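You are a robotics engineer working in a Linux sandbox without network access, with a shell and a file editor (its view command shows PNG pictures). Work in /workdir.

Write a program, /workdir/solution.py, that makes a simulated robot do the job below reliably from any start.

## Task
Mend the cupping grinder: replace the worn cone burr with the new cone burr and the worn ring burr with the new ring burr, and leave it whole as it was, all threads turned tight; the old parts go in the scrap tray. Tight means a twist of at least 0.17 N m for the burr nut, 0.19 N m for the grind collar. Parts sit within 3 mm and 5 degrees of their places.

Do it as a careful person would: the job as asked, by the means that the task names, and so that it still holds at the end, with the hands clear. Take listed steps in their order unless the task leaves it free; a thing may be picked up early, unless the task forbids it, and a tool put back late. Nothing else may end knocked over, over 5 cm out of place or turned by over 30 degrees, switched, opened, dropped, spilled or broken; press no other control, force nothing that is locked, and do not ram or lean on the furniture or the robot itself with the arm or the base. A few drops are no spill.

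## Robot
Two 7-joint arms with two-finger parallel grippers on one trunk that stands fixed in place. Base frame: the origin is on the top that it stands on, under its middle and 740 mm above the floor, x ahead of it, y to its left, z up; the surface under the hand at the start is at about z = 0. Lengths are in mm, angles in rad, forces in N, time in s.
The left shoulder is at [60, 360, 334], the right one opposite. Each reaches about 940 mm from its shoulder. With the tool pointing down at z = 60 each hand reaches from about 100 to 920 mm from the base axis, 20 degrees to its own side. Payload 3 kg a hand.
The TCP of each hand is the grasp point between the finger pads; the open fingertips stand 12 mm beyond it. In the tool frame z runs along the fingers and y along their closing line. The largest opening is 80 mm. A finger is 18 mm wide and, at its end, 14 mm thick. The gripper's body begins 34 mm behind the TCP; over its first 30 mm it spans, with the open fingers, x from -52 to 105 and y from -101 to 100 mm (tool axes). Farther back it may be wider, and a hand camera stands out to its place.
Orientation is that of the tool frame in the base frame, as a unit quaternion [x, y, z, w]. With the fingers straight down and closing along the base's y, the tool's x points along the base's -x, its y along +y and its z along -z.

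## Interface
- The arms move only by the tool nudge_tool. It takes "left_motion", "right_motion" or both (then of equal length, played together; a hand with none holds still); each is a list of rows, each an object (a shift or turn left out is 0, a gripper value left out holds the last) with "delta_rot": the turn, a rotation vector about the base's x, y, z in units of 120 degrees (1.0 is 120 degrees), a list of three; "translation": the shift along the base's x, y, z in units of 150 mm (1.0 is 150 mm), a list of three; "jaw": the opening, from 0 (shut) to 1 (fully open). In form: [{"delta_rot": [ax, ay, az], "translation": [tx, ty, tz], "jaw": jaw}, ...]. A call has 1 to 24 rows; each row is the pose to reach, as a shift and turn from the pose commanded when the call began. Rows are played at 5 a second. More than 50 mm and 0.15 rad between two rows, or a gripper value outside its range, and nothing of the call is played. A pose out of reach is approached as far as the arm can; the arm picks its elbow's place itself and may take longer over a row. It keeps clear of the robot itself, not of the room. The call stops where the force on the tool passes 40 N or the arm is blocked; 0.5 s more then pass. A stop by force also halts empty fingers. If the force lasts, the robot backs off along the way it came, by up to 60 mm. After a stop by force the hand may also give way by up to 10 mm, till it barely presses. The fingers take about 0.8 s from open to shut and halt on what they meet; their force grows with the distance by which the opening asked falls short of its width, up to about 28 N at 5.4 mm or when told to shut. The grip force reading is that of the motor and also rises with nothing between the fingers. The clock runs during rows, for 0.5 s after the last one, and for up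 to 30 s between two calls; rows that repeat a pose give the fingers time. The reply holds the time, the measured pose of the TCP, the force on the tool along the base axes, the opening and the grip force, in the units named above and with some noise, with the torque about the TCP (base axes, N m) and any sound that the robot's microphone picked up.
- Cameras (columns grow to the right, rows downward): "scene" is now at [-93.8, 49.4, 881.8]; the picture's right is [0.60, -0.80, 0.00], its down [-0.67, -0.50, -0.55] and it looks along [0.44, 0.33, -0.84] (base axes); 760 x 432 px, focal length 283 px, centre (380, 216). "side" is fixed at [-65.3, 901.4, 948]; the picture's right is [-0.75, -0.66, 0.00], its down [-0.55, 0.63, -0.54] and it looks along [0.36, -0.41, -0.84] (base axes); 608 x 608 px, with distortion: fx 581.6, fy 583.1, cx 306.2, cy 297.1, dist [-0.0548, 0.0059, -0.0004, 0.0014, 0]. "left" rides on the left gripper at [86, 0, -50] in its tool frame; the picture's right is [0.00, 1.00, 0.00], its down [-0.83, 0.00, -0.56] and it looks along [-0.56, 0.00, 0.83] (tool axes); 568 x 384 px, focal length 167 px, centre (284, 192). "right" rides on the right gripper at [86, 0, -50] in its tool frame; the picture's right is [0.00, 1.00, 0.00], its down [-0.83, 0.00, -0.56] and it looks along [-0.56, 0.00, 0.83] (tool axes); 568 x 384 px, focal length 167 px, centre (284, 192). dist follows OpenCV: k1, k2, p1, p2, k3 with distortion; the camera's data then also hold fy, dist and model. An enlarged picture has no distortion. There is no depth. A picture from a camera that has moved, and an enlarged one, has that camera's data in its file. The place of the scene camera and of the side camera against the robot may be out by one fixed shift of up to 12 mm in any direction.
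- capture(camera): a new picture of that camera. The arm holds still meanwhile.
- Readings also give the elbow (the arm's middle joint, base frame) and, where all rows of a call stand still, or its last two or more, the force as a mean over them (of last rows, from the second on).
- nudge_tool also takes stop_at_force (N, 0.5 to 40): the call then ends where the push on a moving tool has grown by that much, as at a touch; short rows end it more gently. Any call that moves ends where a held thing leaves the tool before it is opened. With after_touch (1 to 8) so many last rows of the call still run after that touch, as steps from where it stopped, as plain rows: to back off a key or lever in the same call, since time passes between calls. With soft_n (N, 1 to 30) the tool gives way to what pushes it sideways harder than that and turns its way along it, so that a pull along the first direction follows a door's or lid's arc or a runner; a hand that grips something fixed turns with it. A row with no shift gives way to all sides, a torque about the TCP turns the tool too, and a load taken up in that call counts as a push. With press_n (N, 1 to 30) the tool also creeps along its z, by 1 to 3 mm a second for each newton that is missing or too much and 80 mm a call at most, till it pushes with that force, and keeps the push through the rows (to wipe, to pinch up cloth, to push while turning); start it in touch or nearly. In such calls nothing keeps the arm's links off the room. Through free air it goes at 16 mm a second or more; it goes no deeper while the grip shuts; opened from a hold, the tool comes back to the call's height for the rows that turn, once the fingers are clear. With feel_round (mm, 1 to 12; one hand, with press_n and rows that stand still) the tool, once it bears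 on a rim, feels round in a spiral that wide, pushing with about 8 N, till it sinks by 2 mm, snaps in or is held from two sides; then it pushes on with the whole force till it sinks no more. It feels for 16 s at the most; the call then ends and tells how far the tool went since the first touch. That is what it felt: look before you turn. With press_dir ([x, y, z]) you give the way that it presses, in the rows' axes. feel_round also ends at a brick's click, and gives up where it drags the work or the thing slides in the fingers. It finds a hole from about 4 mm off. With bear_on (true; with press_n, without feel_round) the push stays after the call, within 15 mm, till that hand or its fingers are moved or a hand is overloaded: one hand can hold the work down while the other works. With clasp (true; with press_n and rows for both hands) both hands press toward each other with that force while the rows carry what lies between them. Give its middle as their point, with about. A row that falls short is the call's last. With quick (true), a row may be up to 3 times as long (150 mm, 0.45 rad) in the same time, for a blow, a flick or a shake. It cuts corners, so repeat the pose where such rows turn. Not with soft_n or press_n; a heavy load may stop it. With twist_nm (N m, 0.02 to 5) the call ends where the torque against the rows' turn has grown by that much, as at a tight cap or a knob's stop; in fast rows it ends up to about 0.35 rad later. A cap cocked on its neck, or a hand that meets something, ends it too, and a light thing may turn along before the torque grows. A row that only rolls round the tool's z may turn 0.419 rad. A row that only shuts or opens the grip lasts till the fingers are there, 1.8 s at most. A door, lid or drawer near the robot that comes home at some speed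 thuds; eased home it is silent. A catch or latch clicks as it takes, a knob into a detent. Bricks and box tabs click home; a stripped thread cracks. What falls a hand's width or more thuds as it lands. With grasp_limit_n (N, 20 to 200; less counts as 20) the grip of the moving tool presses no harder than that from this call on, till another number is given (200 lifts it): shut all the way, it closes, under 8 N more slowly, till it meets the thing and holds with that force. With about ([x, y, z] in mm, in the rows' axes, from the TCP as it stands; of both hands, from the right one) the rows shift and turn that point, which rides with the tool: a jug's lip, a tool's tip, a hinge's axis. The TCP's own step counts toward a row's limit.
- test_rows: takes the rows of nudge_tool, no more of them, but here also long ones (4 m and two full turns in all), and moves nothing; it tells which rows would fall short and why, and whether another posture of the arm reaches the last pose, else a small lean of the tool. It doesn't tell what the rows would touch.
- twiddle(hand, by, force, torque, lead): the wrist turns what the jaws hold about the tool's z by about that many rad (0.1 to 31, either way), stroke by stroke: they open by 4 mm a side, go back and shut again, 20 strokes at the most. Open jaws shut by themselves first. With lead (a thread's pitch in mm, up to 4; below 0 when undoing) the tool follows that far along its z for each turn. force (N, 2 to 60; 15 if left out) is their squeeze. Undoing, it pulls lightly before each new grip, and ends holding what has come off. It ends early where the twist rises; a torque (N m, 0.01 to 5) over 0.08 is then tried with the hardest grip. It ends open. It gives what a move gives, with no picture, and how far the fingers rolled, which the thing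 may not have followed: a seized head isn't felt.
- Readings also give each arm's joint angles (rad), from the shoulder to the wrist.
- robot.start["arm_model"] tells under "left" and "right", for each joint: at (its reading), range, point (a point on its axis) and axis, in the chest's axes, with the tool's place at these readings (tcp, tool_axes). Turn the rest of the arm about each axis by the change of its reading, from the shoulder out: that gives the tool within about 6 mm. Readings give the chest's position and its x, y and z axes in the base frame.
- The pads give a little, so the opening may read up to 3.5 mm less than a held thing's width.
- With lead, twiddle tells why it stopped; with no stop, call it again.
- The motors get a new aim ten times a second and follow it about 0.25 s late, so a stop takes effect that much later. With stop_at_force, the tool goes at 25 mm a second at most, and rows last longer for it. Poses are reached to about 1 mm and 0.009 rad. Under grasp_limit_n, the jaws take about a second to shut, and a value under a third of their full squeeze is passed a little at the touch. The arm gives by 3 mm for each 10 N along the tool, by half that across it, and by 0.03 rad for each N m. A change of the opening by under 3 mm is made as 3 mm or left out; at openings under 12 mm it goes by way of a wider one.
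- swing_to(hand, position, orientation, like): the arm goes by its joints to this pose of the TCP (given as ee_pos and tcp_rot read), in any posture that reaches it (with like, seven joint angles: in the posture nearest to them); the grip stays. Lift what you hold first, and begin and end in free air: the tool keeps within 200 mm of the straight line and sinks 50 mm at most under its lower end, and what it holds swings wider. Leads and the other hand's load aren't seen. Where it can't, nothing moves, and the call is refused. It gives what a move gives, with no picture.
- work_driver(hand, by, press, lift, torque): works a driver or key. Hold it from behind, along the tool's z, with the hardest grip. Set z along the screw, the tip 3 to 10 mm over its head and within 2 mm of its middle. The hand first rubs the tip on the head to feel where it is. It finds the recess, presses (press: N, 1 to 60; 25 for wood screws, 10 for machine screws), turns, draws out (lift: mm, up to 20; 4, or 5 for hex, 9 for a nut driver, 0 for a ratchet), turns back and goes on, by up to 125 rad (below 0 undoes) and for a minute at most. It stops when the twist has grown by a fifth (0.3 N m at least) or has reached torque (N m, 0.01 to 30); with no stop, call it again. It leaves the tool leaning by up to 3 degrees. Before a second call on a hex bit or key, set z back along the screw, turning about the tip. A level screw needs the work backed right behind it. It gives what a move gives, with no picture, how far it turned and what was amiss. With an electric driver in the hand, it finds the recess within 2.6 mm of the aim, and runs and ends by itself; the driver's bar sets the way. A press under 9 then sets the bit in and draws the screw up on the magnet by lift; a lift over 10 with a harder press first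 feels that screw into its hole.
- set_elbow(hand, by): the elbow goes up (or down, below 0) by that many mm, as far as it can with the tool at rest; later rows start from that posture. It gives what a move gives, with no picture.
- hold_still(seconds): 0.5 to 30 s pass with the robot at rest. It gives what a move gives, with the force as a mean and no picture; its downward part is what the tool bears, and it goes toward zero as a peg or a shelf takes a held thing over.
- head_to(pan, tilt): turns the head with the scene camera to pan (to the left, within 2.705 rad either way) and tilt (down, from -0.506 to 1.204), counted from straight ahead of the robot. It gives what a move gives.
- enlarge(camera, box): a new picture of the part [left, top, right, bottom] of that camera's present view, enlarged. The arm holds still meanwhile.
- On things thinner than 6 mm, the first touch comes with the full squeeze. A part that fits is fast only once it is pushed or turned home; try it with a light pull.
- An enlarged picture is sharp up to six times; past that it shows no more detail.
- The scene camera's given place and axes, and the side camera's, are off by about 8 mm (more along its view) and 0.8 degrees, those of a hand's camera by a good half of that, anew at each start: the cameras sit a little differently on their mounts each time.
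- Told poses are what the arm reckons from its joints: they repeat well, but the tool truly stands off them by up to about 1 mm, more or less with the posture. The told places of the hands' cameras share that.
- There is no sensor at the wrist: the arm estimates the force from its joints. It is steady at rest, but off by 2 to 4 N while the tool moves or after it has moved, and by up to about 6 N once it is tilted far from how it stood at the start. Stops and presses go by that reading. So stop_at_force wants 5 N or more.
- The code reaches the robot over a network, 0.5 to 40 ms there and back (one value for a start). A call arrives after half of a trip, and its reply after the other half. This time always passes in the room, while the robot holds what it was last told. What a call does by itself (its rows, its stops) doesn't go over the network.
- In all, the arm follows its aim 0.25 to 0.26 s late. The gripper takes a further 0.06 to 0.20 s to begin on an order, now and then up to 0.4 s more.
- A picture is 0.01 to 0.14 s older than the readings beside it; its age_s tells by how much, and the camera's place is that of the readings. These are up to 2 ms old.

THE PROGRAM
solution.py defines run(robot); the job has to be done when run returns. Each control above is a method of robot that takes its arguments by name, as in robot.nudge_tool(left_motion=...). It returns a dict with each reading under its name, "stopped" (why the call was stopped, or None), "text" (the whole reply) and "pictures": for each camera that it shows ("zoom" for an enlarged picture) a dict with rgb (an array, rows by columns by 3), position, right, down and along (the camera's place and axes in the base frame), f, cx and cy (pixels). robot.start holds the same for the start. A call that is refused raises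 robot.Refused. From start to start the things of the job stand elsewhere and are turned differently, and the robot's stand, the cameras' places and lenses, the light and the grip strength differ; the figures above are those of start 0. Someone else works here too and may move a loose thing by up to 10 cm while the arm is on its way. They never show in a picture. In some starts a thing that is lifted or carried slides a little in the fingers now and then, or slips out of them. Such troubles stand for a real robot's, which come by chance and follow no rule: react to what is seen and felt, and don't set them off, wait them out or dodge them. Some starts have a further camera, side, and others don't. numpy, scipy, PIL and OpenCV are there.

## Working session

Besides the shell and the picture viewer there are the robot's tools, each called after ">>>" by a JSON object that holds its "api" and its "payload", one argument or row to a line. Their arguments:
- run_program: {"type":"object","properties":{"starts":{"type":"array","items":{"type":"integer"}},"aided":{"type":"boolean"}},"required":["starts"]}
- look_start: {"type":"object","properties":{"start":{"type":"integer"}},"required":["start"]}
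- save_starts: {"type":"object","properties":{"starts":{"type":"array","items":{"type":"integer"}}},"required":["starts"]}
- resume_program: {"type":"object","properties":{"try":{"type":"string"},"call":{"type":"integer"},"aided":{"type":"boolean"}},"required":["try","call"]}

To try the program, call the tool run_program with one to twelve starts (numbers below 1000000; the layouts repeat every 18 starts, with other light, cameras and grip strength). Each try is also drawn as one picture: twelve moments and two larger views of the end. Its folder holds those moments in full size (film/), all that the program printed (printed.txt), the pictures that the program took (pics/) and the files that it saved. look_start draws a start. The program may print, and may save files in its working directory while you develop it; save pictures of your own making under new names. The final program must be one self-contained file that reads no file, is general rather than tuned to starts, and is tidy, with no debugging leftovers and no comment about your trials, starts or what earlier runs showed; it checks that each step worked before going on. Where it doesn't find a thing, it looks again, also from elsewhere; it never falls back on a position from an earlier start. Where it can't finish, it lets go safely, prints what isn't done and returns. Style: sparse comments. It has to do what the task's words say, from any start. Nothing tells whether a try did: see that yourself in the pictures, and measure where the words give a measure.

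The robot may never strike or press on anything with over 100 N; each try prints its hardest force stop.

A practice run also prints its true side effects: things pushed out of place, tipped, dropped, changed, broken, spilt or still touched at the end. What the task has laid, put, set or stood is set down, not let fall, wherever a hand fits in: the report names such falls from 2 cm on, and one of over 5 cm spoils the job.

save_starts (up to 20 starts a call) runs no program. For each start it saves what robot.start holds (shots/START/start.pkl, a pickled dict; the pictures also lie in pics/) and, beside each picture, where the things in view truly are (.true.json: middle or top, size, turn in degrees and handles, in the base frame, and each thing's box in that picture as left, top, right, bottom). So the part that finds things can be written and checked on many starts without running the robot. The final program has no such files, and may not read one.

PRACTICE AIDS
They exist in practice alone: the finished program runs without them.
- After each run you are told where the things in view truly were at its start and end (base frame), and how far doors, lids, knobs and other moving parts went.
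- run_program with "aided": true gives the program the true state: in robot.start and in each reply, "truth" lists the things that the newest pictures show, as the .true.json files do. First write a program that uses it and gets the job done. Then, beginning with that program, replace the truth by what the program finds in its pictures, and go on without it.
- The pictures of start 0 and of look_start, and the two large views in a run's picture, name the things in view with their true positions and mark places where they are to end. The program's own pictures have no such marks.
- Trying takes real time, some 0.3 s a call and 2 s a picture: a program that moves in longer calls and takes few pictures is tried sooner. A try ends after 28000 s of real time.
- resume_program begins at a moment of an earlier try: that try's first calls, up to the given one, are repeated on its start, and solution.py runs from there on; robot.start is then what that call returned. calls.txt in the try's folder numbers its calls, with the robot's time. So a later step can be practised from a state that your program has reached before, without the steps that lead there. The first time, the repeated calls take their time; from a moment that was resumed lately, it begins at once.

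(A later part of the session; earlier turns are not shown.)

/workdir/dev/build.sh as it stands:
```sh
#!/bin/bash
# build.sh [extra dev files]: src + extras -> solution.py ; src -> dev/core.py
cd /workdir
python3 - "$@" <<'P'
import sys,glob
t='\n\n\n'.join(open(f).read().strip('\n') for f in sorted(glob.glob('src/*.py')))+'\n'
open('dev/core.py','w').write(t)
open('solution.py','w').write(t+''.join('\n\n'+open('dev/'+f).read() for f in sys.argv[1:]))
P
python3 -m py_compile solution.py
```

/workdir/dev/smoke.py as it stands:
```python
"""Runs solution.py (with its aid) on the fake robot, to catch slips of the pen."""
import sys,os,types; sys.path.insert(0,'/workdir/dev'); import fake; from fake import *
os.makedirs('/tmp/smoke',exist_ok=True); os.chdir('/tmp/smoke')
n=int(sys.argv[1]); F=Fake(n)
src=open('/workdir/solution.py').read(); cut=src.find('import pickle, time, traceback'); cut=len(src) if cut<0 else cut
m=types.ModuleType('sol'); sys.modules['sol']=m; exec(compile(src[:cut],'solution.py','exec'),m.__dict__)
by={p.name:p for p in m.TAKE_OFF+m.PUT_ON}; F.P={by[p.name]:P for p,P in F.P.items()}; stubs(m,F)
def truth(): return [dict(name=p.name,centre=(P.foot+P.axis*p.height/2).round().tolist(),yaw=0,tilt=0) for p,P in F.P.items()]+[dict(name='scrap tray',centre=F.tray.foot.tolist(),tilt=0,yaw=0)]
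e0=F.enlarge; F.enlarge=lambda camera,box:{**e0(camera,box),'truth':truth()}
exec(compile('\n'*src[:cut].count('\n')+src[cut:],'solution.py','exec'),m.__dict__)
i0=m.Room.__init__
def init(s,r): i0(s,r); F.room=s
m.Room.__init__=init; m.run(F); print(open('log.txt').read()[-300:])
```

```bash
cd /workdir/runs/030_start82; grep -E "^[a-z]|  V|TROUBLE|TOUCH|STOP|OUT|REFUSED" log.txt | cut -c1-190; tail -40 log.txt | cut -c1-150
```

```text
search ['', '[175.3 57.4 49.5]'] #272 real=138 cpu=0
  V274 burr nut n=942 half=18 s=0.70/0.3 got=[110.3 23.9 4.9] tilt=0 truth=[110.0 24.0 7.0] yaw=-170 tilt=180 err=[0.3 -0.1 -2.1]
  V275 burr nut n=35 half=18 s=0.79/0.6 got=[110.6 23.6 7.0] tilt=0 truth=[110.0 24.0 7.0] yaw=-170 tilt=180 err=[0.6 -0.4 0.0]
confirm ['burr nut', ''] #275 real=147 cpu=3
  V277 burr nut n=35 half=18 s=0.80/0.6 got=[112.7 23.5 8.9] tilt=0 truth=[110.0 24.0 7.0] yaw=-170 tilt=180 err=[2.7 -0.5 1.9]
install ['burr nut'] #277 real=150 cpu=3
take ['burr nut', ''] #277 real=150 cpu=3
  V279 burr nut n=35 half=18 s=0.86/0.6 got=[110.4 25.3 8.1] tilt=1 truth=[110.0 24.0 7.0] yaw=-170 tilt=180 err=[0.4 1.3 1.1]
  V281 burr nut n=35 half=18 s=0.84/0.6 got=[109.9 25.3 7.9] tilt=1 truth=[110.0 24.0 7.0] yaw=-170 tilt=180 err=[-0.1 1.3 0.9]
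  V287 held burr nut s=0.69 moved=[-0.7 -0.1 -0.8] tilt=0.1 (was 0.0) err=[0.5 -0.7 -0.8] [110.0 24.0 57.0] yaw=-170 tilt=180 lug=90
lay_aside ['right', '', ''] #287 real=173 cpu=7
  V290 held burr nut s=0.96 moved=[-0.3 -0.2 0.8] tilt=0.2 (was 0.3) err=[0.4 -0.2 -0.4] [188.0 27.0 54.0] yaw=160 tilt=180 lug=60
set_down ['right', '[175.5 20.1 0.0]'] #290 real=183 cpu=9
  #293 t=570 r n6 d=[0.0 0.0 -12.0] rz=0.00 stop_=7 p=[177.5 21.3 15.4] yaw=-2.62 tilt=0.30 F=[-0.2 -1.0 1.1] Tz=0.10 o=22.0 g=29 m=0.51 TOUCH 
  V296 burr nut n=35 half=18 s=0.80/0.6 got=[175.9 21.2 7.7] tilt=1 truth=unlisted err=
take ['burr nut', ''] #296 real=194 cpu=9
  V299 burr nut n=35 half=18 s=0.86/0.6 got=[176.0 21.5 8.5] tilt=1 truth=unlisted err=
  V305 held burr nut s=0.92 moved=[-0.2 -0.6 -0.8] tilt=0.1 (was 0.1) err=[0.1 -0.6 -0.9] [176.0 21.0 56.0] yaw=159 tilt=180 lug=90
insert ['right', ''] #305 real=210 cpu=10
  V308 held burr nut s=0.94 moved=[-0.9 0.4 -0.2] tilt=0.5 (was 0.3) err=[-0.0 1.0 -1.0] [357.0 1.0 193.0] yaw=-6 tilt=180 lug=-75
  #311 t=592 r n10 d=[0.0 0.0 -19.0] rz=0.00 stop_=7 p=[356.4 1.1 175.2] yaw=-2.06 tilt=0.01 F=[-0.9 -1.6 1.7] Tz=-0.12 o=22.0 g=29 m=0.33 TOUCH 
  #312 t=596 r n2 d=[0.0 0.0 0.0] rz=0.00 press=8 feel_=3 p=[355.9 -0.3 164.9] yaw=-2.06 tilt=0.01 F=[2.1 -0.7 1.5] Tz=-0.07 o=22.0 g=30 m=0.33 STOP stopped in row 2 (right hand): it sank an
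  TROUBLE the burr nut slides over its thread, so it is upside down
recover ['burr nut'] #312 real=240 cpu=11
lay_aside ['right', ''] #313 real=243 cpu=11
  V316 held burr nut s=0.96 moved=[-0.5 0.2 0.3] tilt=179.9 (was 179.7) err=[-0.5 -0.3 -1.0] [495.0 -260.0 56.0] yaw=39 tilt=180 lug=-30
set_down ['right', '[495.5 -259.9 0.0]'] #316 real=258 cpu=13
  #319 t=609 r n6 d=[0.0 0.0 -12.0] rz=0.00 stop_=7 p=[496.0 -260.9 14.2] yaw=1.57 tilt=0.00 F=[-0.3 -1.0 2.8] Tz=0.13 o=22.0 g=29 m=0.52 TOUCH 
  V322 burr nut n=35 half=18 s=0.87/0.6 got=[496.2 -260.4 8.0] tilt=179 truth=unlisted err=
install ['burr nut'] #322 real=270 cpu=14
take ['burr nut', ''] #322 real=270 cpu=14
  V325 burr nut n=35 half=18 s=0.93/0.6 got=[496.4 -260.0 8.4] tilt=180 truth=unlisted err=
  V331 held burr nut s=0.97 moved=[0.9 0.5 -0.4] tilt=179.7 (was 179.8) err=[1.1 0.9 0.4] [496.0 -261.0 58.0] yaw=39 tilt=180 lug=90
lay_aside ['right', '', ''] #331 real=289 cpu=17
  V334 held burr nut s=0.89 moved=[-0.9 -0.6 -0.7] tilt=117.2 (was 116.8) err=[-0.1 -1.1 -0.9] [189.0 23.0 61.0] yaw=-63 tilt=117 lug=-15
set_down ['right', '[175.5 20.1 0.0]'] #334 real=305 cpu=19
  #337 t=638 r n6 d=[0.0 0.0 -12.0] rz=0.00 stop_=7 p=[183.0 22.0 18.5] yaw=-2.88 tilt=0.30 F=[-0.3 0.1 1.1] Tz=-0.01 o=21.7 g=29 m=0.50 TOUCH 
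  V340 burr nut n=35 half=18 s=0.87/0.6 got=[182.4 21.9 12.4] tilt=90 truth=[182.0 21.0 12.0] yaw=-79 tilt=90 err=[0.4 0.9 0.4]
take ['burr nut', ''] #340 real=316 cpu=19
  V343 burr nut n=35 half=18 s=0.89/0.6 got=[181.4 22.0 12.2] tilt=90 truth=[182.0 21.0 12.0] yaw=-79 tilt=90 err=[-0.6 1.0 0.2]
  V349 held burr nut s=0.89 moved=[-0.1 0.8 -0.2] tilt=88.6 (was 89.9) err=[0.4 0.6 -1.3] [181.0 22.0 60.0] yaw=-79 tilt=88 lug=101
lay_aside ['right', '', ''] #349 real=332 cpu=20
  V351 held burr nut s=0.95 moved=[-0.5 0.7 -0.1] tilt=88.6 (was 88.8) err=[0.2 0.6 -1.2] [168.0 108.0 58.0] yaw=-61 tilt=89 lug=119
set_down ['right', '[155.5 100.1 0.0]'] #351 real=339 cpu=22
  #354 t=661 r n6 d=[0.0 0.0 -12.0] rz=0.00 stop_=7 p=[152.5 98.8 16.8] yaw=0.52 tilt=0.30 F=[0.6 -0.4 0.2] Tz=0.04 o=21.7 g=29 m=0.73 TOUCH 
  V357 burr nut n=35 half=18 s=0.88/0.6 got=[155.6 99.0 12.2] tilt=90 truth=[156.0 99.0 12.0] yaw=-60 tilt=90 err=[-0.4 0.0 0.2]
take ['burr nut', ''] #357 real=349 cpu=23
  V360 burr nut n=35 half=18 s=0.84/0.6 got=[156.0 99.3 12.4] tilt=90 truth=[156.0 99.0 12.0] yaw=-60 tilt=90 err=[-0.0 0.3 0.4]
  V366 held burr nut s=0.95 moved=[-0.0 -0.2 -1.0] tilt=90.2 (was 89.8) err=[0.2 -0.1 -0.5] [156.0 99.0 61.0] yaw=-60 tilt=90 lug=120
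lay_aside ['right', '', ''] #366 real=363 cpu=24
  V369 held burr nut s=0.94 moved=[-0.1 -0.1 0.2] tilt=90.0 (was 90.2) err=[0.2 -0.2 -0.8] [403.0 153.0 58.0] yaw=-60 tilt=90 lug=121
set_down ['right', '[415.5 160.1 0.0]'] #369 real=380 cpu=26
  #372 t=686 r n6 d=[0.0 0.0 -12.0] rz=0.00 stop_=7 p=[411.6 158.3 15.3] yaw=-2.62 tilt=0.30 F=[0.2 -1.7 2.0] Tz=0.04 o=21.7 g=29 m=0.72 TOUCH 
  V375 burr nut n=35 half=18 s=0.89/0.6 got=[416.4 159.8 12.1] tilt=90 truth=[416.0 159.0 12.0] yaw=-61 tilt=90 err=[0.4 0.8 0.1]
take ['burr nut', ''] #375 real=391 cpu=26
  V378 burr nut n=35 half=18 s=0.83/0.6 got=[414.9 159.1 12.5] tilt=90 truth=[416.0 159.0 12.0] yaw=-61 tilt=90 err=[-1.1 0.1 0.5]
  V384 held burr nut s=0.83 moved=[0.1 0.5 -1.6] tilt=89.8 (was 89.7) err=[1.0 0.6 -1.8] [415.0 159.0 61.0] yaw=-61 tilt=90 lug=-61
lay_aside ['right', '', ''] #384 real=408 cpu=27
  V387 held burr nut s=0.98 moved=[-0.1 0.7 1.3] tilt=15.1 (was 15.5) err=[1.3 0.3 0.1] [362.0 195.0 43.0] yaw=-167 tilt=16 lug=-135
set_down ['right', '[335.5 220.1 0.0]'] #387 real=416 cpu=28
  #390 t=709 r n6 d=[0.0 0.0 -12.0] rz=0.00 stop_=7 p=[338.5 218.2 17.2] yaw=-0.78 tilt=0.80 F=[1.8 -2.1 -0.7] Tz=0.06 o=21.7 g=29 m=0.91 TOUCH 
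  V393 burr nut n=35 half=18 s=0.00/0.6 got=None truth=[336.0 220.0 7.0] yaw=-168 tilt=0 err=
  V396 burr nut n=35 half=18 s=0.92/0.6 got=[336.3 220.1 8.0] tilt=0 truth=[336.0 220.0 7.0] yaw=-168 tilt=0 err=[0.3 0.1 1.0]
take ['burr nut', ''] #396 real=432 cpu=29
  V398 burr nut n=35 half=18 s=0.88/0.6 got=[335.5 219.8 8.4] tilt=1 truth=[336.0 220.0 7.0] yaw=-168 tilt=0 err=[-0.5 -0.2 1.4]
  V404 held burr nut s=0.92 moved=[-0.5 0.6 -0.7] tilt=0.0 (was 0.0) err=[-0.2 0.7 -0.4] [336.0 220.0 58.0] yaw=-167 tilt=0 lug=90
insert ['right', ''] #404 real=446 cpu=30
  V407 held burr nut s=0.96 moved=[0.4 0.7 2.3] tilt=0.2 (was 0.2) err=[0.5 1.2 -1.3] [357.0 0.0 190.0] yaw=149 tilt=0 lug=45
  #410 t=734 r n10 d=[0.0 0.0 -19.0] rz=0.00 stop_=7 p=[356.2 0.7 174.8] yaw=-2.05 tilt=0.00 F=[0.1 -1.1 1.8] Tz=-0.07 o=21.7 g=30 m=0.30 TOUCH 
screw_on ['right', 'burr nut', '[356.1 0.6 151.0]'] #410 real=464 cpu=30
tighten_nut ['right', '[356.1 0.6 151.0]'] #445 real=552 cpu=30
  V495 burr nut n=1 half=18 s=0.83/0.4 got=[356.4 0.5 158.6] tilt=1 truth=[356.0 0.0 158.0] yaw=10 tilt=0 err=[0.4 0.5 0.6]
  #456 t=814 r n9 d=[0.0 0.0 0.0] rz=3.53 p=[355.8 1.0 165.0] yaw=-2.02 tilt=0.01 F=[-0.9 0.5 0.1] Tz=-0.27 o=35.7 g=0 m=0.31  
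  #457 t=814 r n1 d=[0.0 0.0 -0.1] rz=0.01 p=[355.7 0.7 164.3] yaw=-2.02 tilt=0.01 F=[-0.5 0.0 0.3] Tz=-0.10 o=35.7 g=0 m=0.31  
  #458 t=816 r n2 d=[0.0 0.0 0.0] rz=0.00 jaw=0 p=[355.8 0.7 164.3] yaw=-2.02 tilt=0.01 F=[-0.1 0.3 0.4] Tz=0.02 o=22.0 g=29 m=0.31  
  #459 t=816 r n1 d=[0.0 0.0 0.0] rz=-0.13 p=[356.0 0.8 164.3] yaw=-2.14 tilt=0.00 F=[0.9 -1.3 0.8] Tz=-0.11 o=22.4 g=29 m=0.44  
  #460 t=817 r n1 d=[0.0 0.0 0.0] rz=-0.13 p=[356.2 0.8 164.3] yaw=-2.28 tilt=0.00 F=[-0.5 -0.8 0.6] Tz=-0.05 o=22.0 g=29 m=0.53  
  #461 t=818 r n1 d=[0.0 0.0 0.0] rz=-0.13 p=[356.7 0.6 164.4] yaw=-2.41 tilt=0.00 F=[-0.5 -0.9 1.6] Tz=0.30 o=22.0 g=29 m=0.53  
  #462 t=819 r n1 d=[0.0 0.0 0.0] rz=-0.13 p=[356.8 0.5 164.4] yaw=-2.54 tilt=0.00 F=[3.0 -1.4 1.2] Tz=0.25 o=22.0 g=29 m=0.53  
  #463 t=819 r n1 d=[0.0 0.0 0.0] rz=-0.13 p=[356.6 0.3 164.3] yaw=-2.67 tilt=0.00 F=[2.1 -1.5 1.1] Tz=0.15 o=22.4 g=29 m=0.53  
  #464 t=820 r n1 d=[0.0 0.0 0.0] rz=-0.13 p=[356.1 0.1 164.1] yaw=-2.80 tilt=0.00 F=[1.8 -1.5 2.1] Tz=0.05 o=22.0 g=29 m=0.53  
  #465 t=821 r n1 d=[0.0 0.0 0.0] rz=-0.13 p=[356.1 0.1 164.1] yaw=-2.92 tilt=0.00 F=[-0.4 -4.2 1.6] Tz=0.27 o=22.0 g=29 m=0.53  
  #466 t=822 r n1 d=[0.0 0.0 0.0] rz=-0.13 p=[356.1 0.0 164.1] yaw=-3.05 tilt=0.00 F=[3.0 -3.3 0.6] Tz=0.03 o=22.0 g=29 m=0.53  
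  #467 t=824 r n9 d=[0.0 0.0 -0.5] rz=-2.50 p=[356.6 0.7 163.8] yaw=0.73 tilt=0.00 F=[0.1 -1.3 1.5] Tz=0.19 o=22.0 g=29 m=0.53  
  #468 t=825 r n2 d=[0.0 0.0 0.0] rz=0.00 jaw=36 p=[355.5 1.1 163.8] yaw=0.72 tilt=0.00 F=[0.0 -0.9 1.3] Tz=0.08 o=36.0 g=0 m=0.53  
  #469 t=827 r n9 d=[0.0 0.0 0.0] rz=3.53 p=[356.2 0.9 163.6] yaw=-2.02 tilt=0.00 F=[-0.4 0.7 0.4] Tz=-0.05 o=36.0 g=0 m=0.31  
  #470 t=828 r n1 d=[0.0 0.0 0.5] rz=0.01 p=[356.2 1.0 164.7] yaw=-2.02 tilt=0.00 F=[-0.2 0.8 0.1] Tz=-0.12 o=36.0 g=0 m=0.31  
  #471 t=829 r n2 d=[0.0 0.0 0.0] rz=0.00 jaw=0 p=[356.2 0.8 164.3] yaw=-2.02 tilt=0.00 F=[0.9 0.0 0.1] Tz=-0.19 o=22.0 g=29 m=0.31  
  #472 t=830 r n1 d=[0.0 0.0 0.0] rz=-0.13 p=[356.4 0.9 164.3] yaw=-2.15 tilt=0.00 F=[1.1 0.5 0.1] Tz=0.10 o=22.4 g=29 m=0.44  
  #473 t=830 r n1 d=[0.0 0.0 0.0] rz=-0.13 p=[356.6 0.9 164.3] yaw=-2.27 tilt=0.00 F=[1.0 -0.7 0.5] Tz=0.01 o=22.0 g=29 m=0.53  
  #474 t=831 r n1 d=[0.0 0.0 0.0] rz=-0.13 p=[356.7 1.0 164.0] yaw=-2.41 tilt=0.00 F=[1.1 -1.5 0.4] Tz=-0.11 o=22.0 g=29 m=0.53  
  #475 t=832 r n1 d=[0.0 0.0 0.0] rz=-0.13 p=[356.7 0.8 164.0] yaw=-2.53 tilt=0.00 F=[2.4 -3.1 1.0] Tz=0.20 o=22.0 g=29 m=0.53  
  #476 t=833 r n1 d=[0.0 0.0 0.0] rz=-0.13 p=[356.6 0.6 164.0] yaw=-2.67 tilt=0.00 F=[1.1 -2.8 1.5] Tz=0.16 o=22.4 g=29 m=0.53  
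  #477 t=833 r n1 d=[0.0 0.0 0.0] rz=-0.13 p=[356.5 0.2 164.0] yaw=-2.80 tilt=0.01 F=[2.7 -1.9 0.6] Tz=-0.08 o=22.4 g=29 m=0.53  
  #478 t=834 r n1 d=[0.0 0.0 0.0] rz=-0.13 p=[356.0 0.1 164.0] yaw=-2.93 tilt=0.01 F=[-1.2 -6.1 2.7] Tz=0.02 o=22.0 g=29 m=0.53  
  #479 t=835 r n1 d=[0.0 0.0 0.0] rz=-0.13 p=[356.5 0.1 164.0] yaw=-3.05 tilt=0.00 F=[2.4 -4.9 1.0] Tz=0.08 o=22.0 g=29 m=0.53  
  #480 t=837 r n9 d=[0.0 0.0 -0.5] rz=-2.50 p=[356.7 0.7 164.1] yaw=0.73 tilt=0.00 F=[-0.2 -1.7 0.2] Tz=0.00 o=22.0 g=29 m=0.53  
  #481 t=838 r n2 d=[0.0 0.0 0.0] rz=0.00 jaw=36 p=[355.7 1.2 164.2] yaw=0.73 tilt=0.00 F=[-0.5 -0.9 -0.2] Tz=0.02 o=36.0 g=0 m=0.53  
  #482 t=841 r n9 d=[0.0 0.0 0.0] rz=3.53 p=[355.6 0.5 163.5] yaw=-2.02 tilt=0.00 F=[0.3 -0.1 -0.2] Tz=-0.05 o=36.0 g=0 m=0.32  
  #483 t=842 r n1 d=[0.0 0.0 0.5] rz=0.00 p=[355.7 0.6 164.5] yaw=-2.03 tilt=0.00 F=[-0.1 -0.1 -0.4] Tz=-0.02 o=36.0 g=0 m=0.32  
  #484 t=843 r n2 d=[0.0 0.0 0.0] rz=0.00 jaw=0 p=[355.9 0.5 164.5] yaw=-2.02 tilt=0.00 F=[1.3 -0.8 0.1] Tz=0.05 o=22.0 g=29 m=0.31  
  #485 t=844 r n1 d=[0.0 0.0 0.0] rz=-0.13 p=[356.0 0.5 164.5] yaw=-2.15 tilt=0.00 F=[0.1 -0.9 0.2] Tz=0.05 o=22.4 g=30 m=0.44  
  #486 t=844 r n1 d=[0.0 0.0 0.0] rz=-0.13 p=[356.1 0.5 164.5] yaw=-2.28 tilt=0.00 F=[0.4 -1.6 0.7] Tz=0.04 o=22.4 g=29 m=0.53  
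  #487 t=845 r n1 d=[0.0 0.0 0.0] rz=-0.13 p=[356.0 0.4 164.4] yaw=-2.41 tilt=0.00 F=[0.7 -2.1 0.1] Tz=-0.10 o=22.0 g=29 m=0.53  
  #488 t=846 r n1 d=[0.0 0.0 0.0] rz=-0.13 p=[356.1 0.4 164.4] yaw=-2.54 tilt=0.00 F=[1.2 -2.3 1.0] Tz=0.22 o=22.0 g=29 m=0.53  
  #489 t=846 r n1 d=[0.0 0.0 0.0] rz=-0.13 p=[356.2 0.4 164.4] yaw=-2.67 tilt=0.00 F=[0.1 -1.5 0.4] Tz=-0.02 o=22.4 g=29 m=0.53  
  #490 t=847 r n1 d=[0.0 0.0 0.0] rz=-0.13 p=[356.2 0.3 164.4] yaw=-2.80 tilt=0.00 F=[0.3 -1.0 1.4] Tz=-0.07 o=22.4 g=29 m=0.53  
  #491 t=848 r n1 d=[0.0 0.0 0.0] rz=-0.13 p=[356.2 0.2 164.4] yaw=-2.93 tilt=0.00 F=[0.4 -0.5 1.2] Tz=-0.15 o=22.0 g=29 m=0.53  
  #492 t=848 r n1 d=[0.0 0.0 0.0] rz=-0.13 p=[356.0 0.2 164.3] yaw=-3.06 tilt=0.00 F=[-0.6 -3.4 2.4] Tz=0.33 o=22.0 g=29 m=0.53  
  #493 t=850 r n2 d=[0.0 0.0 0.0] rz=0.00 jaw=31 p=[356.7 1.0 164.4] yaw=-3.06 tilt=0.00 F=[-0.1 -0.1 1.2] Tz=-0.13 o=31.1 g=0 m=0.53  
  #494 t=852 r n4 d=[-0.0 0.1 50.0] rz=0.00 p=[356.0 0.9 214.9] yaw=-3.06 tilt=0.00 F=[0.5 1.4 -0.5] Tz=-0.05 o=31.1 g=0 m=0.56  
  V495 burr nut n=1 half=18 s=0.83/0.4 got=[356.4 0.5 158.6] tilt=1 truth=[356.0 0.0 158.0] yaw=10 tilt=0 err=[0.4 0.5 0.6]
```

```bash
cd /workdir; dev/build.sh aid.py; cd dev; OMP_NUM_THREADS=1 python3 smoke.py 5 | tail -3 | cut -c1-200
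```

```text
=[-0.62 -0.35 -0.02 2.27 -0.01 1.22 0.23] p=[418.2 628.2 396.4] yaw=0.86 tilt=0.00 F=[0.0 0.0 0.0] Tz=0.00 o=31.0 g=0 m=0.77  
  #430 t=617 l swing e=[0.0 0.0 0.0] dq=0.00 q=[-2.00 -0.25 0.00 1.95 0.00 1.44 -0.80] p=[-140.3 797.9 486.1] yaw=1.20 tilt=0.00 F=[0.0 0.0 0.0] Tz=0.00 o=31.0 g=0 m=0.86  
```

>>> {"api": "run_program", "payload": {
  "starts": [94,96,98,99,100,102,103,104,105,106,107,121],
  "aided": true
}}

```text
start 94: the program ran to its end; ended at 726 s after 485 calls; force stops 0; side effects: none; picture: runs/031_start94/film.png
truly, at the start (base frame, mm): new cone burr middle [454.0, 126.0, 11.0], turned -130.0 degrees; new ring burr middle [311.0, 246.0, 11.0], turned 123.0 degrees; bean hopper middle [356.0, 100.0, 196.0], turned -90.0 degrees; hopper lid middle [356.0, 100.0, 245.0], turned -90.0 degrees; grind collar middle [356.0, 100.0, 144.0], turned -90.0 degrees; scrap tray top [342.0, -199.0, 4.0], turned -114.0 degrees
truly, at the end (base frame, mm): new cone burr middle [356.0, 100.0, 140.0], turned -131.0 degrees; new ring burr middle [357.0, 100.0, 140.0], turned 90.0 degrees; bean hopper middle [357.0, 100.0, 196.0], turned -46.0 degrees; hopper lid middle [356.0, 100.0, 245.0], turned -105.0 degrees; grind collar middle [356.0, 100.0, 144.0], turned 16.0 degrees; worn cone burr middle [329.0, -225.0, 15.0], turned 151.0 degrees; worn ring burr middle [353.0, -180.0, 15.0], turned 135.0 degrees; scrap tray top [342.0, -199.0, 4.0], turned -114.0 degrees
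FINISHED 485 calls, real 1115

start 96: the program ran to its end; ended at 708 s after 480 calls; force stops 0; side effects: none; picture: runs/031_start96/film.png
truly, at the start (base frame, mm): new cone burr middle [250.0, 151.0, 11.0], turned -173.0 degrees; new ring burr middle [405.0, 105.0, 11.0], turned -103.0 degrees; bean hopper middle [356.0, 0.0, 196.0], turned -90.0 degrees; hopper lid middle [356.0, 0.0, 245.0], turned -90.0 degrees; grind collar middle [356.0, 0.0, 144.0], turned -90.0 degrees; scrap tray top [219.0, -202.0, 4.0], turned -69.0 degrees
truly, at the end (base frame, mm): new cone burr middle [356.0, 0.0, 140.0], turned 26.0 degrees; new ring burr middle [355.0, 0.0, 140.0], turned -90.0 degrees; bean hopper middle [356.0, 1.0, 196.0], turned -91.0 degrees; hopper lid middle [356.0, 1.0, 245.0], turned -95.0 degrees; grind collar middle [356.0, 0.0, 144.0], turned -143.0 degrees; worn cone burr middle [229.0, -231.0, 15.0], turned -180.0 degrees; worn ring burr middle [209.0, -185.0, 15.0], turned -120.0 degrees; scrap tray top [219.0, -202.0, 4.0], turned -69.0 degrees
FINISHED 478 calls, real 1067

start 98: the program ran to its end; ended at 739 s after 488 calls; force stops 0; side effects: none; picture: runs/031_start98/film.png
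truly, at the start (base frame, mm): new cone burr middle [303.0, 245.0, 11.0], turned 163.0 degrees; new ring burr middle [204.0, 256.0, 11.0], turned 71.0 degrees; bean hopper middle [306.0, 50.0, 196.0], turned -90.0 degrees; hopper lid middle [306.0, 50.0, 245.0], turned -90.0 degrees; grind collar middle [306.0, 50.0, 144.0], turned -90.0 degrees; scrap tray top [191.0, -250.0, 4.0], turned -124.0 degrees; grinder leaflet middle [508.0, -74.0, 133.0], turned -81.0 degrees
truly, at the end (base frame, mm): new ring burr middle [306.0, 50.0, 140.0], turned 90.0 degrees; bean hopper middle [306.0, 51.0, 196.0], turned -45.0 degrees; hopper lid middle [306.0, 51.0, 245.0], turned -135.0 degrees; grind collar middle [306.0, 50.0, 144.0], turned 76.0 degrees; worn cone burr middle [185.0, -283.0, 15.0], turned 106.0 degrees; worn ring burr middle [203.0, -236.0, 15.0], turned -150.0 degrees; scrap tray top [191.0, -250.0, 4.0], turned -124.0 degrees
FINISHED 487 calls, real 1117 #266 stopped in row 2 (right hand): it sank and bears again, or is held from two sides; the com

start 99: the program ran to its end; ended at 730 s after 498 calls; force stops 0; side effects: none; picture: runs/031_start99/film.png
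truly, at the start (base frame, mm): new cone burr middle [235.0, 125.0, 11.0], turned -164.0 degrees; new ring burr middle [402.0, 293.0, 11.0], turned -27.0 degrees; bean hopper middle [356.0, 0.0, 196.0], turned -90.0 degrees; hopper lid middle [356.0, 0.0, 245.0], turned -90.0 degrees; grind collar middle [356.0, 0.0, 144.0], turned -90.0 degrees; scrap tray top [284.0, -196.0, 4.0], turned -91.0 degrees; grinder leaflet middle [579.0, -66.0, 133.0], turned -85.0 degrees
truly, at the end (base frame, mm): new cone burr middle [356.0, 0.0, 140.0], turned 30.0 degrees; new ring burr middle [355.0, 0.0, 140.0], turned -90.0 degrees; bean hopper middle [356.0, 0.0, 196.0], turned -105.0 degrees; hopper lid middle [356.0, -1.0, 245.0], turned 75.0 degrees; grind collar middle [356.0, 0.0, 144.0], turned -133.0 degrees; worn cone burr middle [282.0, -226.0, 15.0], turned -180.0 degrees; worn ring burr middle [279.0, -175.0, 15.0], turned -150.0 degrees; scrap tray top [284.0, -196.0, 4.0], turned -91.0 degrees
FINISHED 496 calls, real 1137

start 100: the program ran to its end; ended at 719 s after 491 calls; force stops 0; side effects: none; picture: runs/031_start100/film.png
truly, at the start (base frame, mm): new cone burr middle [365.0, 124.0, 11.0], turned -67.0 degrees; new ring burr middle [230.0, 135.0, 11.0], turned -27.0 degrees; bean hopper middle [356.0, 0.0, 196.0], turned -90.0 degrees; hopper lid middle [356.0, 0.0, 245.0], turned -90.0 degrees; grind collar middle [356.0, 0.0, 144.0], turned -90.0 degrees; scrap tray top [330.0, -184.0, 4.0], turned -67.0 degrees
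truly, at the end (base frame, mm): new cone burr middle [356.0, 0.0, 140.0], turned -7.0 degrees; new ring burr middle [357.0, 0.0, 140.0], turned 90.0 degrees; bean hopper middle [356.0, -1.0, 196.0], turned -135.0 degrees; hopper lid middle [356.0, 0.0, 245.0], turned -165.0 degrees; grind collar middle [356.0, 0.0, 144.0], turned 46.0 degrees; worn cone burr middle [319.0, -156.0, 15.0], turned -180.0 degrees; worn ring burr middle [340.0, -208.0, 15.0], turned -90.0 degrees; scrap tray top [330.0, -184.0, 4.0], turned -67.0 degrees
FINISHED 487 calls, real 1116

start 102: the program ran to its end; ended at 720 s after 477 calls; force stops 0; side effects: none; picture: runs/031_start102/film.png
truly, at the start (base frame, mm): new cone burr middle [414.0, 215.0, 11.0], turned -90.0 degrees; new ring burr middle [186.0, 196.0, 11.0], turned -91.0 degrees; bean hopper middle [356.0, 0.0, 196.0], turned -90.0 degrees; hopper lid middle [356.0, 0.0, 245.0], turned -90.0 degrees; grind collar middle [356.0, 0.0, 144.0], turned -90.0 degrees; scrap tray top [284.0, -248.0, 4.0], turned -128.0 degrees; grinder leaflet middle [567.0, -87.0, 133.0], turned -97.0 degrees
truly, at the end (base frame, mm): new cone burr middle [356.0, 0.0, 140.0], turned -106.0 degrees; new ring burr middle [356.0, 0.0, 140.0], turned -90.0 degrees; bean hopper middle [356.0, 0.0, 196.0], turned -90.0 degrees; hopper lid middle [356.0, 1.0, 245.0], turned 0.0 degrees; grind collar middle [356.0, 0.0, 144.0], turned 0.0 degrees; worn cone burr middle [267.0, -272.0, 15.0], turned -75.0 degrees; worn ring burr middle [301.0, -236.0, 15.0], turned 120.0 degrees; scrap tray top [284.0, -248.0, 4.0], turned -128.0 degrees
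FINISHED 476 calls, real 1071

start 103: the program ran to its end; ended at 826 s after 540 calls; force stops 1, the hardest at 40 N; side effects: none; picture: runs/031_start103/film.png
truly, at the start (base frame, mm): new cone burr middle [304.0, 398.0, 11.0], turned 86.0 degrees; new ring burr middle [72.0, 114.0, 11.0], turned -14.0 degrees; bean hopper middle [256.0, 50.0, 196.0], turned -90.0 degrees; hopper lid middle [256.0, 50.0, 245.0], turned -90.0 degrees; grind collar middle [256.0, 50.0, 144.0], turned -90.0 degrees; scrap tray top [136.0, -220.0, 4.0], turned -63.0 degrees; grinder leaflet middle [444.0, 40.0, 133.0], turned -87.0 degrees
truly, at the end (base frame, mm): new cone burr middle [256.0, 50.0, 140.0], turned -20.0 degrees; new ring burr middle [256.0, 50.0, 140.0], turned -90.0 degrees; bean hopper middle [256.0, 49.0, 196.0], turned -45.0 degrees; hopper lid middle [256.0, 50.0, 245.0], turned -120.0 degrees; grind collar middle [256.0, 50.0, 144.0], turned 124.0 degrees; worn cone burr middle [150.0, -248.0, 15.0], turned 98.0 degrees; worn ring burr middle [132.0, -200.0, 15.0], turned -76.0 degrees; scrap tray top [136.0, -220.0, 4.0], turned -63.0 degrees
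FINISHED 536 calls, real 1294 #269 stopped (left hand): the force on the tool passed its limit at 40 N (the readings are from; #269 the left arm met something; #269 recover new cone burr

start 104: the program ran to its end; ended at 723 s after 483 calls; force stops 0; side effects: none; picture: runs/031_start104/film.png
truly, at the start (base frame, mm): new cone burr middle [319.0, 269.0, 11.0], turned -146.0 degrees; new ring burr middle [256.0, 200.0, 11.0], turned 100.0 degrees; bean hopper middle [356.0, 50.0, 196.0], turned -90.0 degrees; hopper lid middle [356.0, 50.0, 245.0], turned -90.0 degrees; grind collar middle [356.0, 50.0, 144.0], turned -90.0 degrees; scrap tray top [356.0, -227.0, 4.0], turned -53.0 degrees; grinder leaflet middle [584.0, -42.0, 133.0], turned -93.0 degrees
truly, at the end (base frame, mm): new cone burr middle [356.0, 50.0, 140.0], turned -42.0 degrees; new ring burr middle [356.0, 49.0, 140.0], turned -90.0 degrees; bean hopper middle [356.0, 50.0, 196.0], turned 166.0 degrees; hopper lid middle [356.0, 49.0, 245.0], turned 0.0 degrees; grind collar middle [356.0, 50.0, 144.0], turned 87.0 degrees; worn cone burr middle [374.0, -252.0, 15.0], turned -150.0 degrees; worn ring burr middle [340.0, -215.0, 15.0], turned -120.0 degrees; scrap tray top [356.0, -227.0, 4.0], turned -53.0 degrees
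FINISHED 479 calls, real 1110

start 105: the program ran to its end; ended at 775 s after 532 calls; force stops 0; side effects: none; picture: runs/031_start105/film.png
truly, at the start (base frame, mm): new cone burr middle [238.0, 259.0, 11.0], turned 115.0 degrees; new ring burr middle [215.0, 436.0, 11.0], turned 36.0 degrees; bean hopper middle [356.0, 100.0, 196.0], turned -90.0 degrees; hopper lid middle [356.0, 100.0, 245.0], turned -90.0 degrees; grind collar middle [356.0, 100.0, 144.0], turned -90.0 degrees; scrap tray top [288.0, -199.0, 4.0], turned -98.0 degrees
truly, at the end (base frame, mm): new cone burr middle [356.0, 100.0, 140.0], turned 99.0 degrees; new ring burr middle [356.0, 100.0, 140.0], turned 90.0 degrees; bean hopper middle [356.0, 99.0, 196.0], turned -121.0 degrees; hopper lid middle [356.0, 100.0, 245.0], turned -147.0 degrees; grind collar middle [356.0, 100.0, 144.0], turned 78.0 degrees; worn cone burr middle [291.0, -170.0, 15.0], turned -45.0 degrees; worn ring burr middle [283.0, -222.0, 15.0], turned 30.0 degrees; scrap tray top [288.0, -199.0, 4.0], turned -98.0 degrees
FINISHED 529 calls, real 1157

start 106: the program ran to its end; ended at 912 s after 584 calls; force stops 0; side effects: none; picture: runs/031_start106/film.png
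truly, at the start (base frame, mm): new cone burr middle [49.0, 661.0, 11.0], turned -1.0 degrees; new ring burr middle [374.0, 550.0, 11.0], turned -20.0 degrees; bean hopper middle [306.0, 350.0, 196.0], turned -90.0 degrees; hopper lid middle [306.0, 350.0, 245.0], turned -90.0 degrees; grind collar middle [306.0, 350.0, 144.0], turned -90.0 degrees; scrap tray top [249.0, 144.0, 4.0], turned -101.0 degrees; grinder leaflet middle [512.0, 256.0, 133.0], turned -99.0 degrees
truly, at the end (base frame, mm): new cone burr middle [306.0, 350.0, 140.0], turned 148.0 degrees; new ring burr middle [307.0, 350.0, 140.0], turned -90.0 degrees; bean hopper middle [306.0, 350.0, 196.0], turned -89.0 degrees; hopper lid middle [307.0, 350.0, 245.0], turned -105.0 degrees; grind collar middle [306.0, 350.0, 144.0], turned -32.0 degrees; worn cone burr middle [259.0, 113.0, 15.0], turned -135.0 degrees; worn ring burr middle [255.0, 161.0, 15.0], turned -90.0 degrees; scrap tray top [249.0, 144.0, 4.0], turned -101.0 degrees
FINISHED 579 calls, real 1416 #430 something slipped from the left hand; #430 recover new ring burr

start 107: the program ran to its end; ended at 715 s after 498 calls; force stops 0; side effects: none; picture: runs/031_start107/film.png
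truly, at the start (base frame, mm): new cone burr middle [96.0, 157.0, 11.0], turned 14.0 degrees; new ring burr middle [251.0, 315.0, 11.0], turned -56.0 degrees; bean hopper middle [306.0, 150.0, 196.0], turned -90.0 degrees; hopper lid middle [306.0, 150.0, 245.0], turned -90.0 degrees; grind collar middle [306.0, 150.0, 144.0], turned -90.0 degrees; scrap tray top [247.0, -153.0, 4.0], turned -111.0 degrees; grinder leaflet middle [534.0, 79.0, 133.0], turned -106.0 degrees
truly, at the end (base frame, mm): new cone burr middle [306.0, 150.0, 140.0], turned -166.0 degrees; new ring burr middle [306.0, 150.0, 140.0], turned -90.0 degrees; bean hopper middle [306.0, 150.0, 196.0], turned -44.0 degrees; hopper lid middle [306.0, 150.0, 245.0], turned -165.0 degrees; grind collar middle [306.0, 150.0, 144.0], turned 33.0 degrees; worn cone burr middle [256.0, -126.0, 15.0], turned -135.0 degrees; worn ring burr middle [238.0, -174.0, 15.0], turned 15.0 degrees; scrap tray top [247.0, -153.0, 4.0], turned -111.0 degrees
FINISHED 496 calls, real 1100

start 121: the program ran to its end; ended at 825 s after 533 calls; force stops 0; side effects: none; picture: runs/031_start121/film.png
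truly, at the start (base frame, mm): new cone burr middle [304.0, 398.0, 11.0], turned 86.0 degrees; new ring burr middle [72.0, 114.0, 11.0], turned -14.0 degrees; bean hopper middle [256.0, 50.0, 196.0], turned -90.0 degrees; hopper lid middle [256.0, 50.0, 245.0], turned -90.0 degrees; grind collar middle [256.0, 50.0, 144.0], turned -90.0 degrees; scrap tray top [137.0, -220.0, 4.0], turned -63.0 degrees; grinder leaflet middle [444.0, 40.0, 133.0], turned -87.0 degrees
truly, at the end (base frame, mm): new cone burr middle [256.0, 50.0, 140.0], turned 177.0 degrees; new ring burr middle [255.0, 50.0, 140.0], turned -90.0 degrees; bean hopper middle [256.0, 49.0, 196.0], turned 119.0 degrees; hopper lid middle [256.0, 49.0, 245.0], turned -138.0 degrees; grind collar middle [256.0, 50.0, 144.0], turned 125.0 degrees; worn cone burr middle [147.0, -250.0, 15.0], turned 105.0 degrees; worn ring burr middle [129.0, -198.0, 15.0], turned -60.0 degrees; scrap tray top [137.0, -220.0, 4.0], turned -63.0 degrees
FINISHED 530 calls, real 1260 #274 something slipped from the left hand; #274 recover new cone burr
```

```bash
cd /workdir/runs; grep -B22 -A14 "#269 " 031_start103/log.txt | cut -c1-260; grep -B6 -A3 "#266 " 031_start98/log.txt | cut -c1-260
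```

```text
  #250 REFUSED r [292.4 55.5 244.0]->[211.3 -147.1 186.4] q=[1.01 -0.17 0.18 2.65 1.36 0.13 -0.04]->[0.93 -0.24 0.34 2.77 2.74 -0.45 0.09] worn cone burr
  #251 t=408 r swing e=[0.1 -0.3 0.0] dq=0.10 q=[1.05 -0.21 0.19 2.73 1.95 -0.17 0.12] p=[294.7 -41.7 218.5] yaw=-0.92 tilt=0.59 F=[0.3 1.1 -0.2] Tz=0.12 o=17.1 g=26 m=0.31  
  #252 t=410 r swing e=[0.5 0.0 -0.2] dq=0.01 q=[0.93 -0.24 0.34 2.77 2.73 -0.45 0.10] p=[211.8 -147.1 186.2] yaw=-1.63 tilt=0.31 F=[-1.0 -0.2 -1.3] Tz=0.05 o=17.1 g=26 m=0.12  
  #253 t=412 r swing e=[-0.1 0.5 0.2] dq=0.00 q=[0.93 0.26 0.34 2.77 2.74 -0.45 0.09] p=[149.9 -229.0 79.5] yaw=-1.57 tilt=0.30 F=[1.0 -1.0 -0.2] Tz=0.06 o=17.1 g=26 m=0.12  
  V254 held worn cone burr s=0.91 moved=[-1.1 0.3 0.9] tilt=16.8 (was 17.4) err=[-0.8 0.2 0.1] [150.0 -234.0 66.0] yaw=99 tilt=17 lug=106
  V255 tray ('[135.9 -222.5 0.0]', 117) ([136.0, -220.0, 4.0], 117.0)
set_down ['right', '[150.0 -248.7 4.0]'] #255 real=637 cpu=58
  #256 t=413 r n1 d=[-0.0 -13.4 -22.3] rz=0.00 p=[150.2 -243.2 57.6] yaw=-1.57 tilt=0.30 F=[-0.5 -0.5 0.0] Tz=0.00 o=17.1 g=26 m=0.21  
  #257 t=415 r n6 d=[0.0 0.0 -21.0] rz=0.00 stop_=7 p=[150.4 -243.0 36.2] yaw=-1.57 tilt=0.30 F=[-0.3 -1.3 1.0] Tz=0.28 o=17.1 g=26 m=0.25  
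  #258 t=416 r n6 d=[0.0 0.0 -12.0] rz=0.00 stop_=7 p=[150.3 -243.5 31.9] yaw=-1.57 tilt=0.30 F=[0.2 -0.5 2.3] Tz=0.16 o=17.1 g=26 m=0.25 TOUCH 
  #259 t=417 r n2 d=[0.0 0.0 0.0] rz=0.00 jaw=26 p=[149.9 -242.8 31.8] yaw=-1.57 tilt=0.30 F=[-0.4 -0.8 1.3] Tz=0.06 o=26.1 g=0 m=0.25  
  #260 t=418 r n4 d=[-0.1 14.7 47.8] rz=0.00 p=[150.0 -228.1 79.8] yaw=-1.57 tilt=0.30 F=[-1.1 -0.3 -1.2] Tz=-0.14 o=26.1 g=0 m=0.12  
  V261 worn cone burr n=35 half=18 s=0.81/0.52 got=[150.9 -250.0 14.4] tilt=1 truth=[150.0 -248.0 15.0] yaw=98 tilt=0 err=[0.9 -2.0 -0.6]
  V262 tray ('[136.4 -222.0 0.0]', 117) ([136.0, -220.0, 4.0], 117.0)
install ['new cone burr'] #262 real=648 cpu=58
take ['new cone burr', ''] #262 real=648 cpu=58
  #263 t=422 r swing e=[0.1 -0.7 -0.2] dq=0.16 q=[0.34 -0.01 0.12 2.65 2.01 0.02 -0.08] p=[459.2 -248.6 154.4] yaw=-1.52 tilt=0.52 F=[-1.5 1.2 -1.3] Tz=-0.23 o=26.1 g=0 m=0.39  
  #264 t=424 r swing e=[-0.2 -0.1 -0.2] dq=0.03 q=[-0.52 -0.27 0.16 2.51 1.35 0.48 -0.34] p=[553.0 -528.9 342.0] yaw=-1.04 tilt=0.86 F=[-1.0 0.9 -0.8] Tz=-0.12 o=26.1 g=0 m=0.53  
  #265 t=426 r swing e=[-1.0 0.1 -0.2] dq=0.01 q=[-1.25 -0.54 0.07 2.38 0.67 0.96 -0.56] p=[304.8 -757.5 477.7] yaw=-0.81 tilt=0.66 F=[-1.3 -1.1 -0.9] Tz=0.10 o=26.1 g=0 m=0.65  
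  #266 t=428 r swing e=[-0.4 0.3 -0.0] dq=0.08 q=[-1.92 -0.80 -0.04 2.25 -0.04 1.44 -0.76] p=[-81.3 -667.7 562.9] yaw=-1.21 tilt=0.25 F=[1.2 -0.9 0.2] Tz=-0.02 o=26.1 g=0 m=0.79  
  #267 t=429 r swing e=[0.2 -0.1 -0.3] dq=0.07 q=[-1.93 -0.55 -0.06 2.25 -0.03 1.44 -0.77] p=[-99.9 -710.1 471.7] yaw=-1.20 tilt=0.00 F=[0.4 -0.1 -0.5] Tz=0.03 o=26.1 g=0 m=0.78  
  #268 t=432 l swing e=[-0.6 0.2 -0.3] dq=0.15 q=[-0.96 -0.01 -0.18 2.31 -1.35 0.56 -0.61] p=[271.7 901.8 301.0] yaw=-0.78 tilt=0.86 F=[0.4 -0.3 0.1] Tz=0.05 o=52.6 g=0 m=0.73  
  #269 t=434 l swing e=[-18.1 89.3 41.3] dq=0.18 q=[-0.50 0.07 -0.33 2.44 -1.85 0.25 -0.53] p=[433.2 722.9 194.8] yaw=-1.59 tilt=0.74 F=[-3.7 2.3 3.6] Tz=0.20 o=52.6 g=0 m=0.59 STOP stopped (left hand): the force on the tool passed its limit at 40 N (the readi
  TROUBLE the left arm met something
recover ['new cone burr'] #269 real=666 cpu=59
  #270 t=436 l n2 d=[0.0 0.0 0.0] rz=0.00 jaw=62 p=[433.4 723.1 194.5] yaw=-1.59 tilt=0.74 F=[0.4 -0.7 0.6] Tz=0.15 o=61.6 g=0 m=0.59  
  #271 t=438 l n4 d=[-11.9 -31.6 36.9] rz=0.00 p=[421.6 691.1 231.3] yaw=-1.59 tilt=0.74 F=[1.1 0.7 1.2] Tz=-0.11 o=61.6 g=0 m=0.46  
search ['', '[305.5 397.5 0.0]'] #271 real=669 cpu=59
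  #272 t=441 l swing e=[-0.3 -0.5 -0.1] dq=0.03 q=[-0.28 -0.50 -0.07 2.50 -0.04 1.14 -2.77] p=[427.7 499.9 359.9] yaw=-2.45 tilt=0.00 F=[-0.8 3.0 1.6] Tz=-0.09 o=61.6 g=0 m=0.54  
  V273 new cone burr n=1492 half=18 s=0.78/0.3 got=[305.3 396.9 10.5] tilt=0 truth=[304.0 398.0 11.0] yaw=86 tilt=0 err=[1.3 -1.1 -0.5]
  V274 new cone burr n=35 half=18 s=0.79/0.52 got=[304.1 396.1 8.5] tilt=1 truth=[304.0 398.0 11.0] yaw=86 tilt=0 err=[0.1 -1.9 -2.5]
confirm ['new cone burr', ''] #274 real=680 cpu=64
  #275 t=447 l swing e=[0.5 0.0 0.2] dq=0.02 q=[-0.18 -0.45 -0.01 2.46 -0.01 1.13 -3.07] p=[459.9 435.2 360.2] yaw=-2.89 tilt=0.00 F=[-2.0 3.6 -0.8] Tz=-0.06 o=61.6 g=0 m=0.57  
  V276 new cone burr n=35 half=18 s=0.82/0.52 got=[303.7 396.9 9.0] tilt=1 truth=[304.0 398.0 11.0] yaw=86 tilt=0 err=[-0.3 -1.1 -2.0]
install ['new cone burr'] #276 real=684 cpu=64
take ['new cone burr', ''] #276 real=684 cpu=64
  #277 t=450 l swing e=[-0.1 -0.3 0.1] dq=0.04 q=[-0.14 -0.70 -0.04 2.54 -0.03 1.30 -3.05] p=[394.2 422.1 400.1] yaw=-2.89 tilt=0.00 F=[0.6 1.1 -1.0] Tz=-0.08 o=61.6 g=0 m=0.50  
  #278 t=452 l swing e=[0.3 0.5 -0.1] dq=0.05 q=[-0.34 -0.23 0.26 2.61 1.31 0.49 -3.26] p=[543.1 391.2 268.9] yaw=-2.03 tilt=0.72 F=[-0.2 -0.3 -0.3] Tz=0.22 o=61.6 g=0 m=0.39  
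  #279 t=455 l swing e=[-0.2 -0.2 0.1] dq=0.14 q=[-0.73 0.25 0.76 2.70 2.54 -0.31 -3.34] p=[303.7 396.7 74.6] yaw=-0.79 tilt=0.00 F=[-0.2 1.2 1.3] Tz=-0.10 o=61.6 g=0 m=0.26  
insert ['right', ''] #260 real=592 cpu=52
  #261 t=408 r swing e=[-0.2 0.1 -0.3] dq=0.14 q=[1.19 -0.12 -0.15 2.40 -0.03 0.87 0.27] p=[304.5 49.6 261.5] yaw=0.78 tilt=0.01 F=[0.1 1.6 0.6] Tz=-0.04 o=17.3 g=25 m=0.64  
  #262 t=409 r swing e=[-0.2 -0.1 0.3] dq=0.19 q=[1.18 -0.03 -0.14 2.44 -0.01 0.73 0.25] p=[304.5 49.4 212.1] yaw=0.78 tilt=0.01 F=[0.8 2.0 -0.6] Tz=0.07 o=17.3 g=25 m=0.59  
  V263 held new cone burr s=0.85 moved=[1.2 0.3 0.2] tilt=0.2 (was 0.1) err=[0.6 -0.4 -0.1] [304.0 50.0 198.0] yaw=87 tilt=0 lug=15
  #264 t=410 r n1 d=[0.6 0.6 -19.8] rz=-0.00 p=[305.9 50.2 192.3] yaw=0.78 tilt=0.01 F=[-0.5 0.7 0.0] Tz=-0.01 o=17.3 g=25 m=0.58  
  #265 t=414 r n21 d=[0.0 0.0 -41.0] rz=0.00 stop_=7 p=[305.6 49.9 163.3] yaw=0.78 tilt=0.01 F=[-0.2 0.1 -0.6] Tz=-0.10 o=17.3 g=25 m=0.57 TOUCH 
  #266 t=420 r n2 d=[0.0 0.0 0.0] rz=0.00 press=8 feel_=3 p=[306.7 49.7 153.6] yaw=0.79 tilt=0.01 F=[-2.5 1.6 1.0] Tz=-0.02 o=17.3 g=25 m=0.57 STOP stopped in row 2 (right hand): it sank and bears again, or is held from two sides; the commanded pose is now the
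  #267 t=422 r n2 d=[0.0 0.0 0.0] rz=0.00 jaw=26 p=[306.7 49.6 153.5] yaw=0.79 tilt=0.01 F=[-1.4 1.8 0.6] Tz=-0.03 o=26.2 g=0 m=0.57  
  #268 t=423 r n4 d=[0.4 0.4 50.0] rz=0.00 p=[306.7 49.7 203.6] yaw=0.79 tilt=0.01 F=[-1.6 0.9 0.1] Tz=-0.05 o=26.2 g=0 m=0.59  
  V269 new cone burr n=1 half=18 s=0.79/0.4 got=[305.4 49.0 140.7] tilt=1 truth=[306.0 50.0 140.0] yaw=87 tilt=0 err=[-0.6 -1.0 0.7]
```

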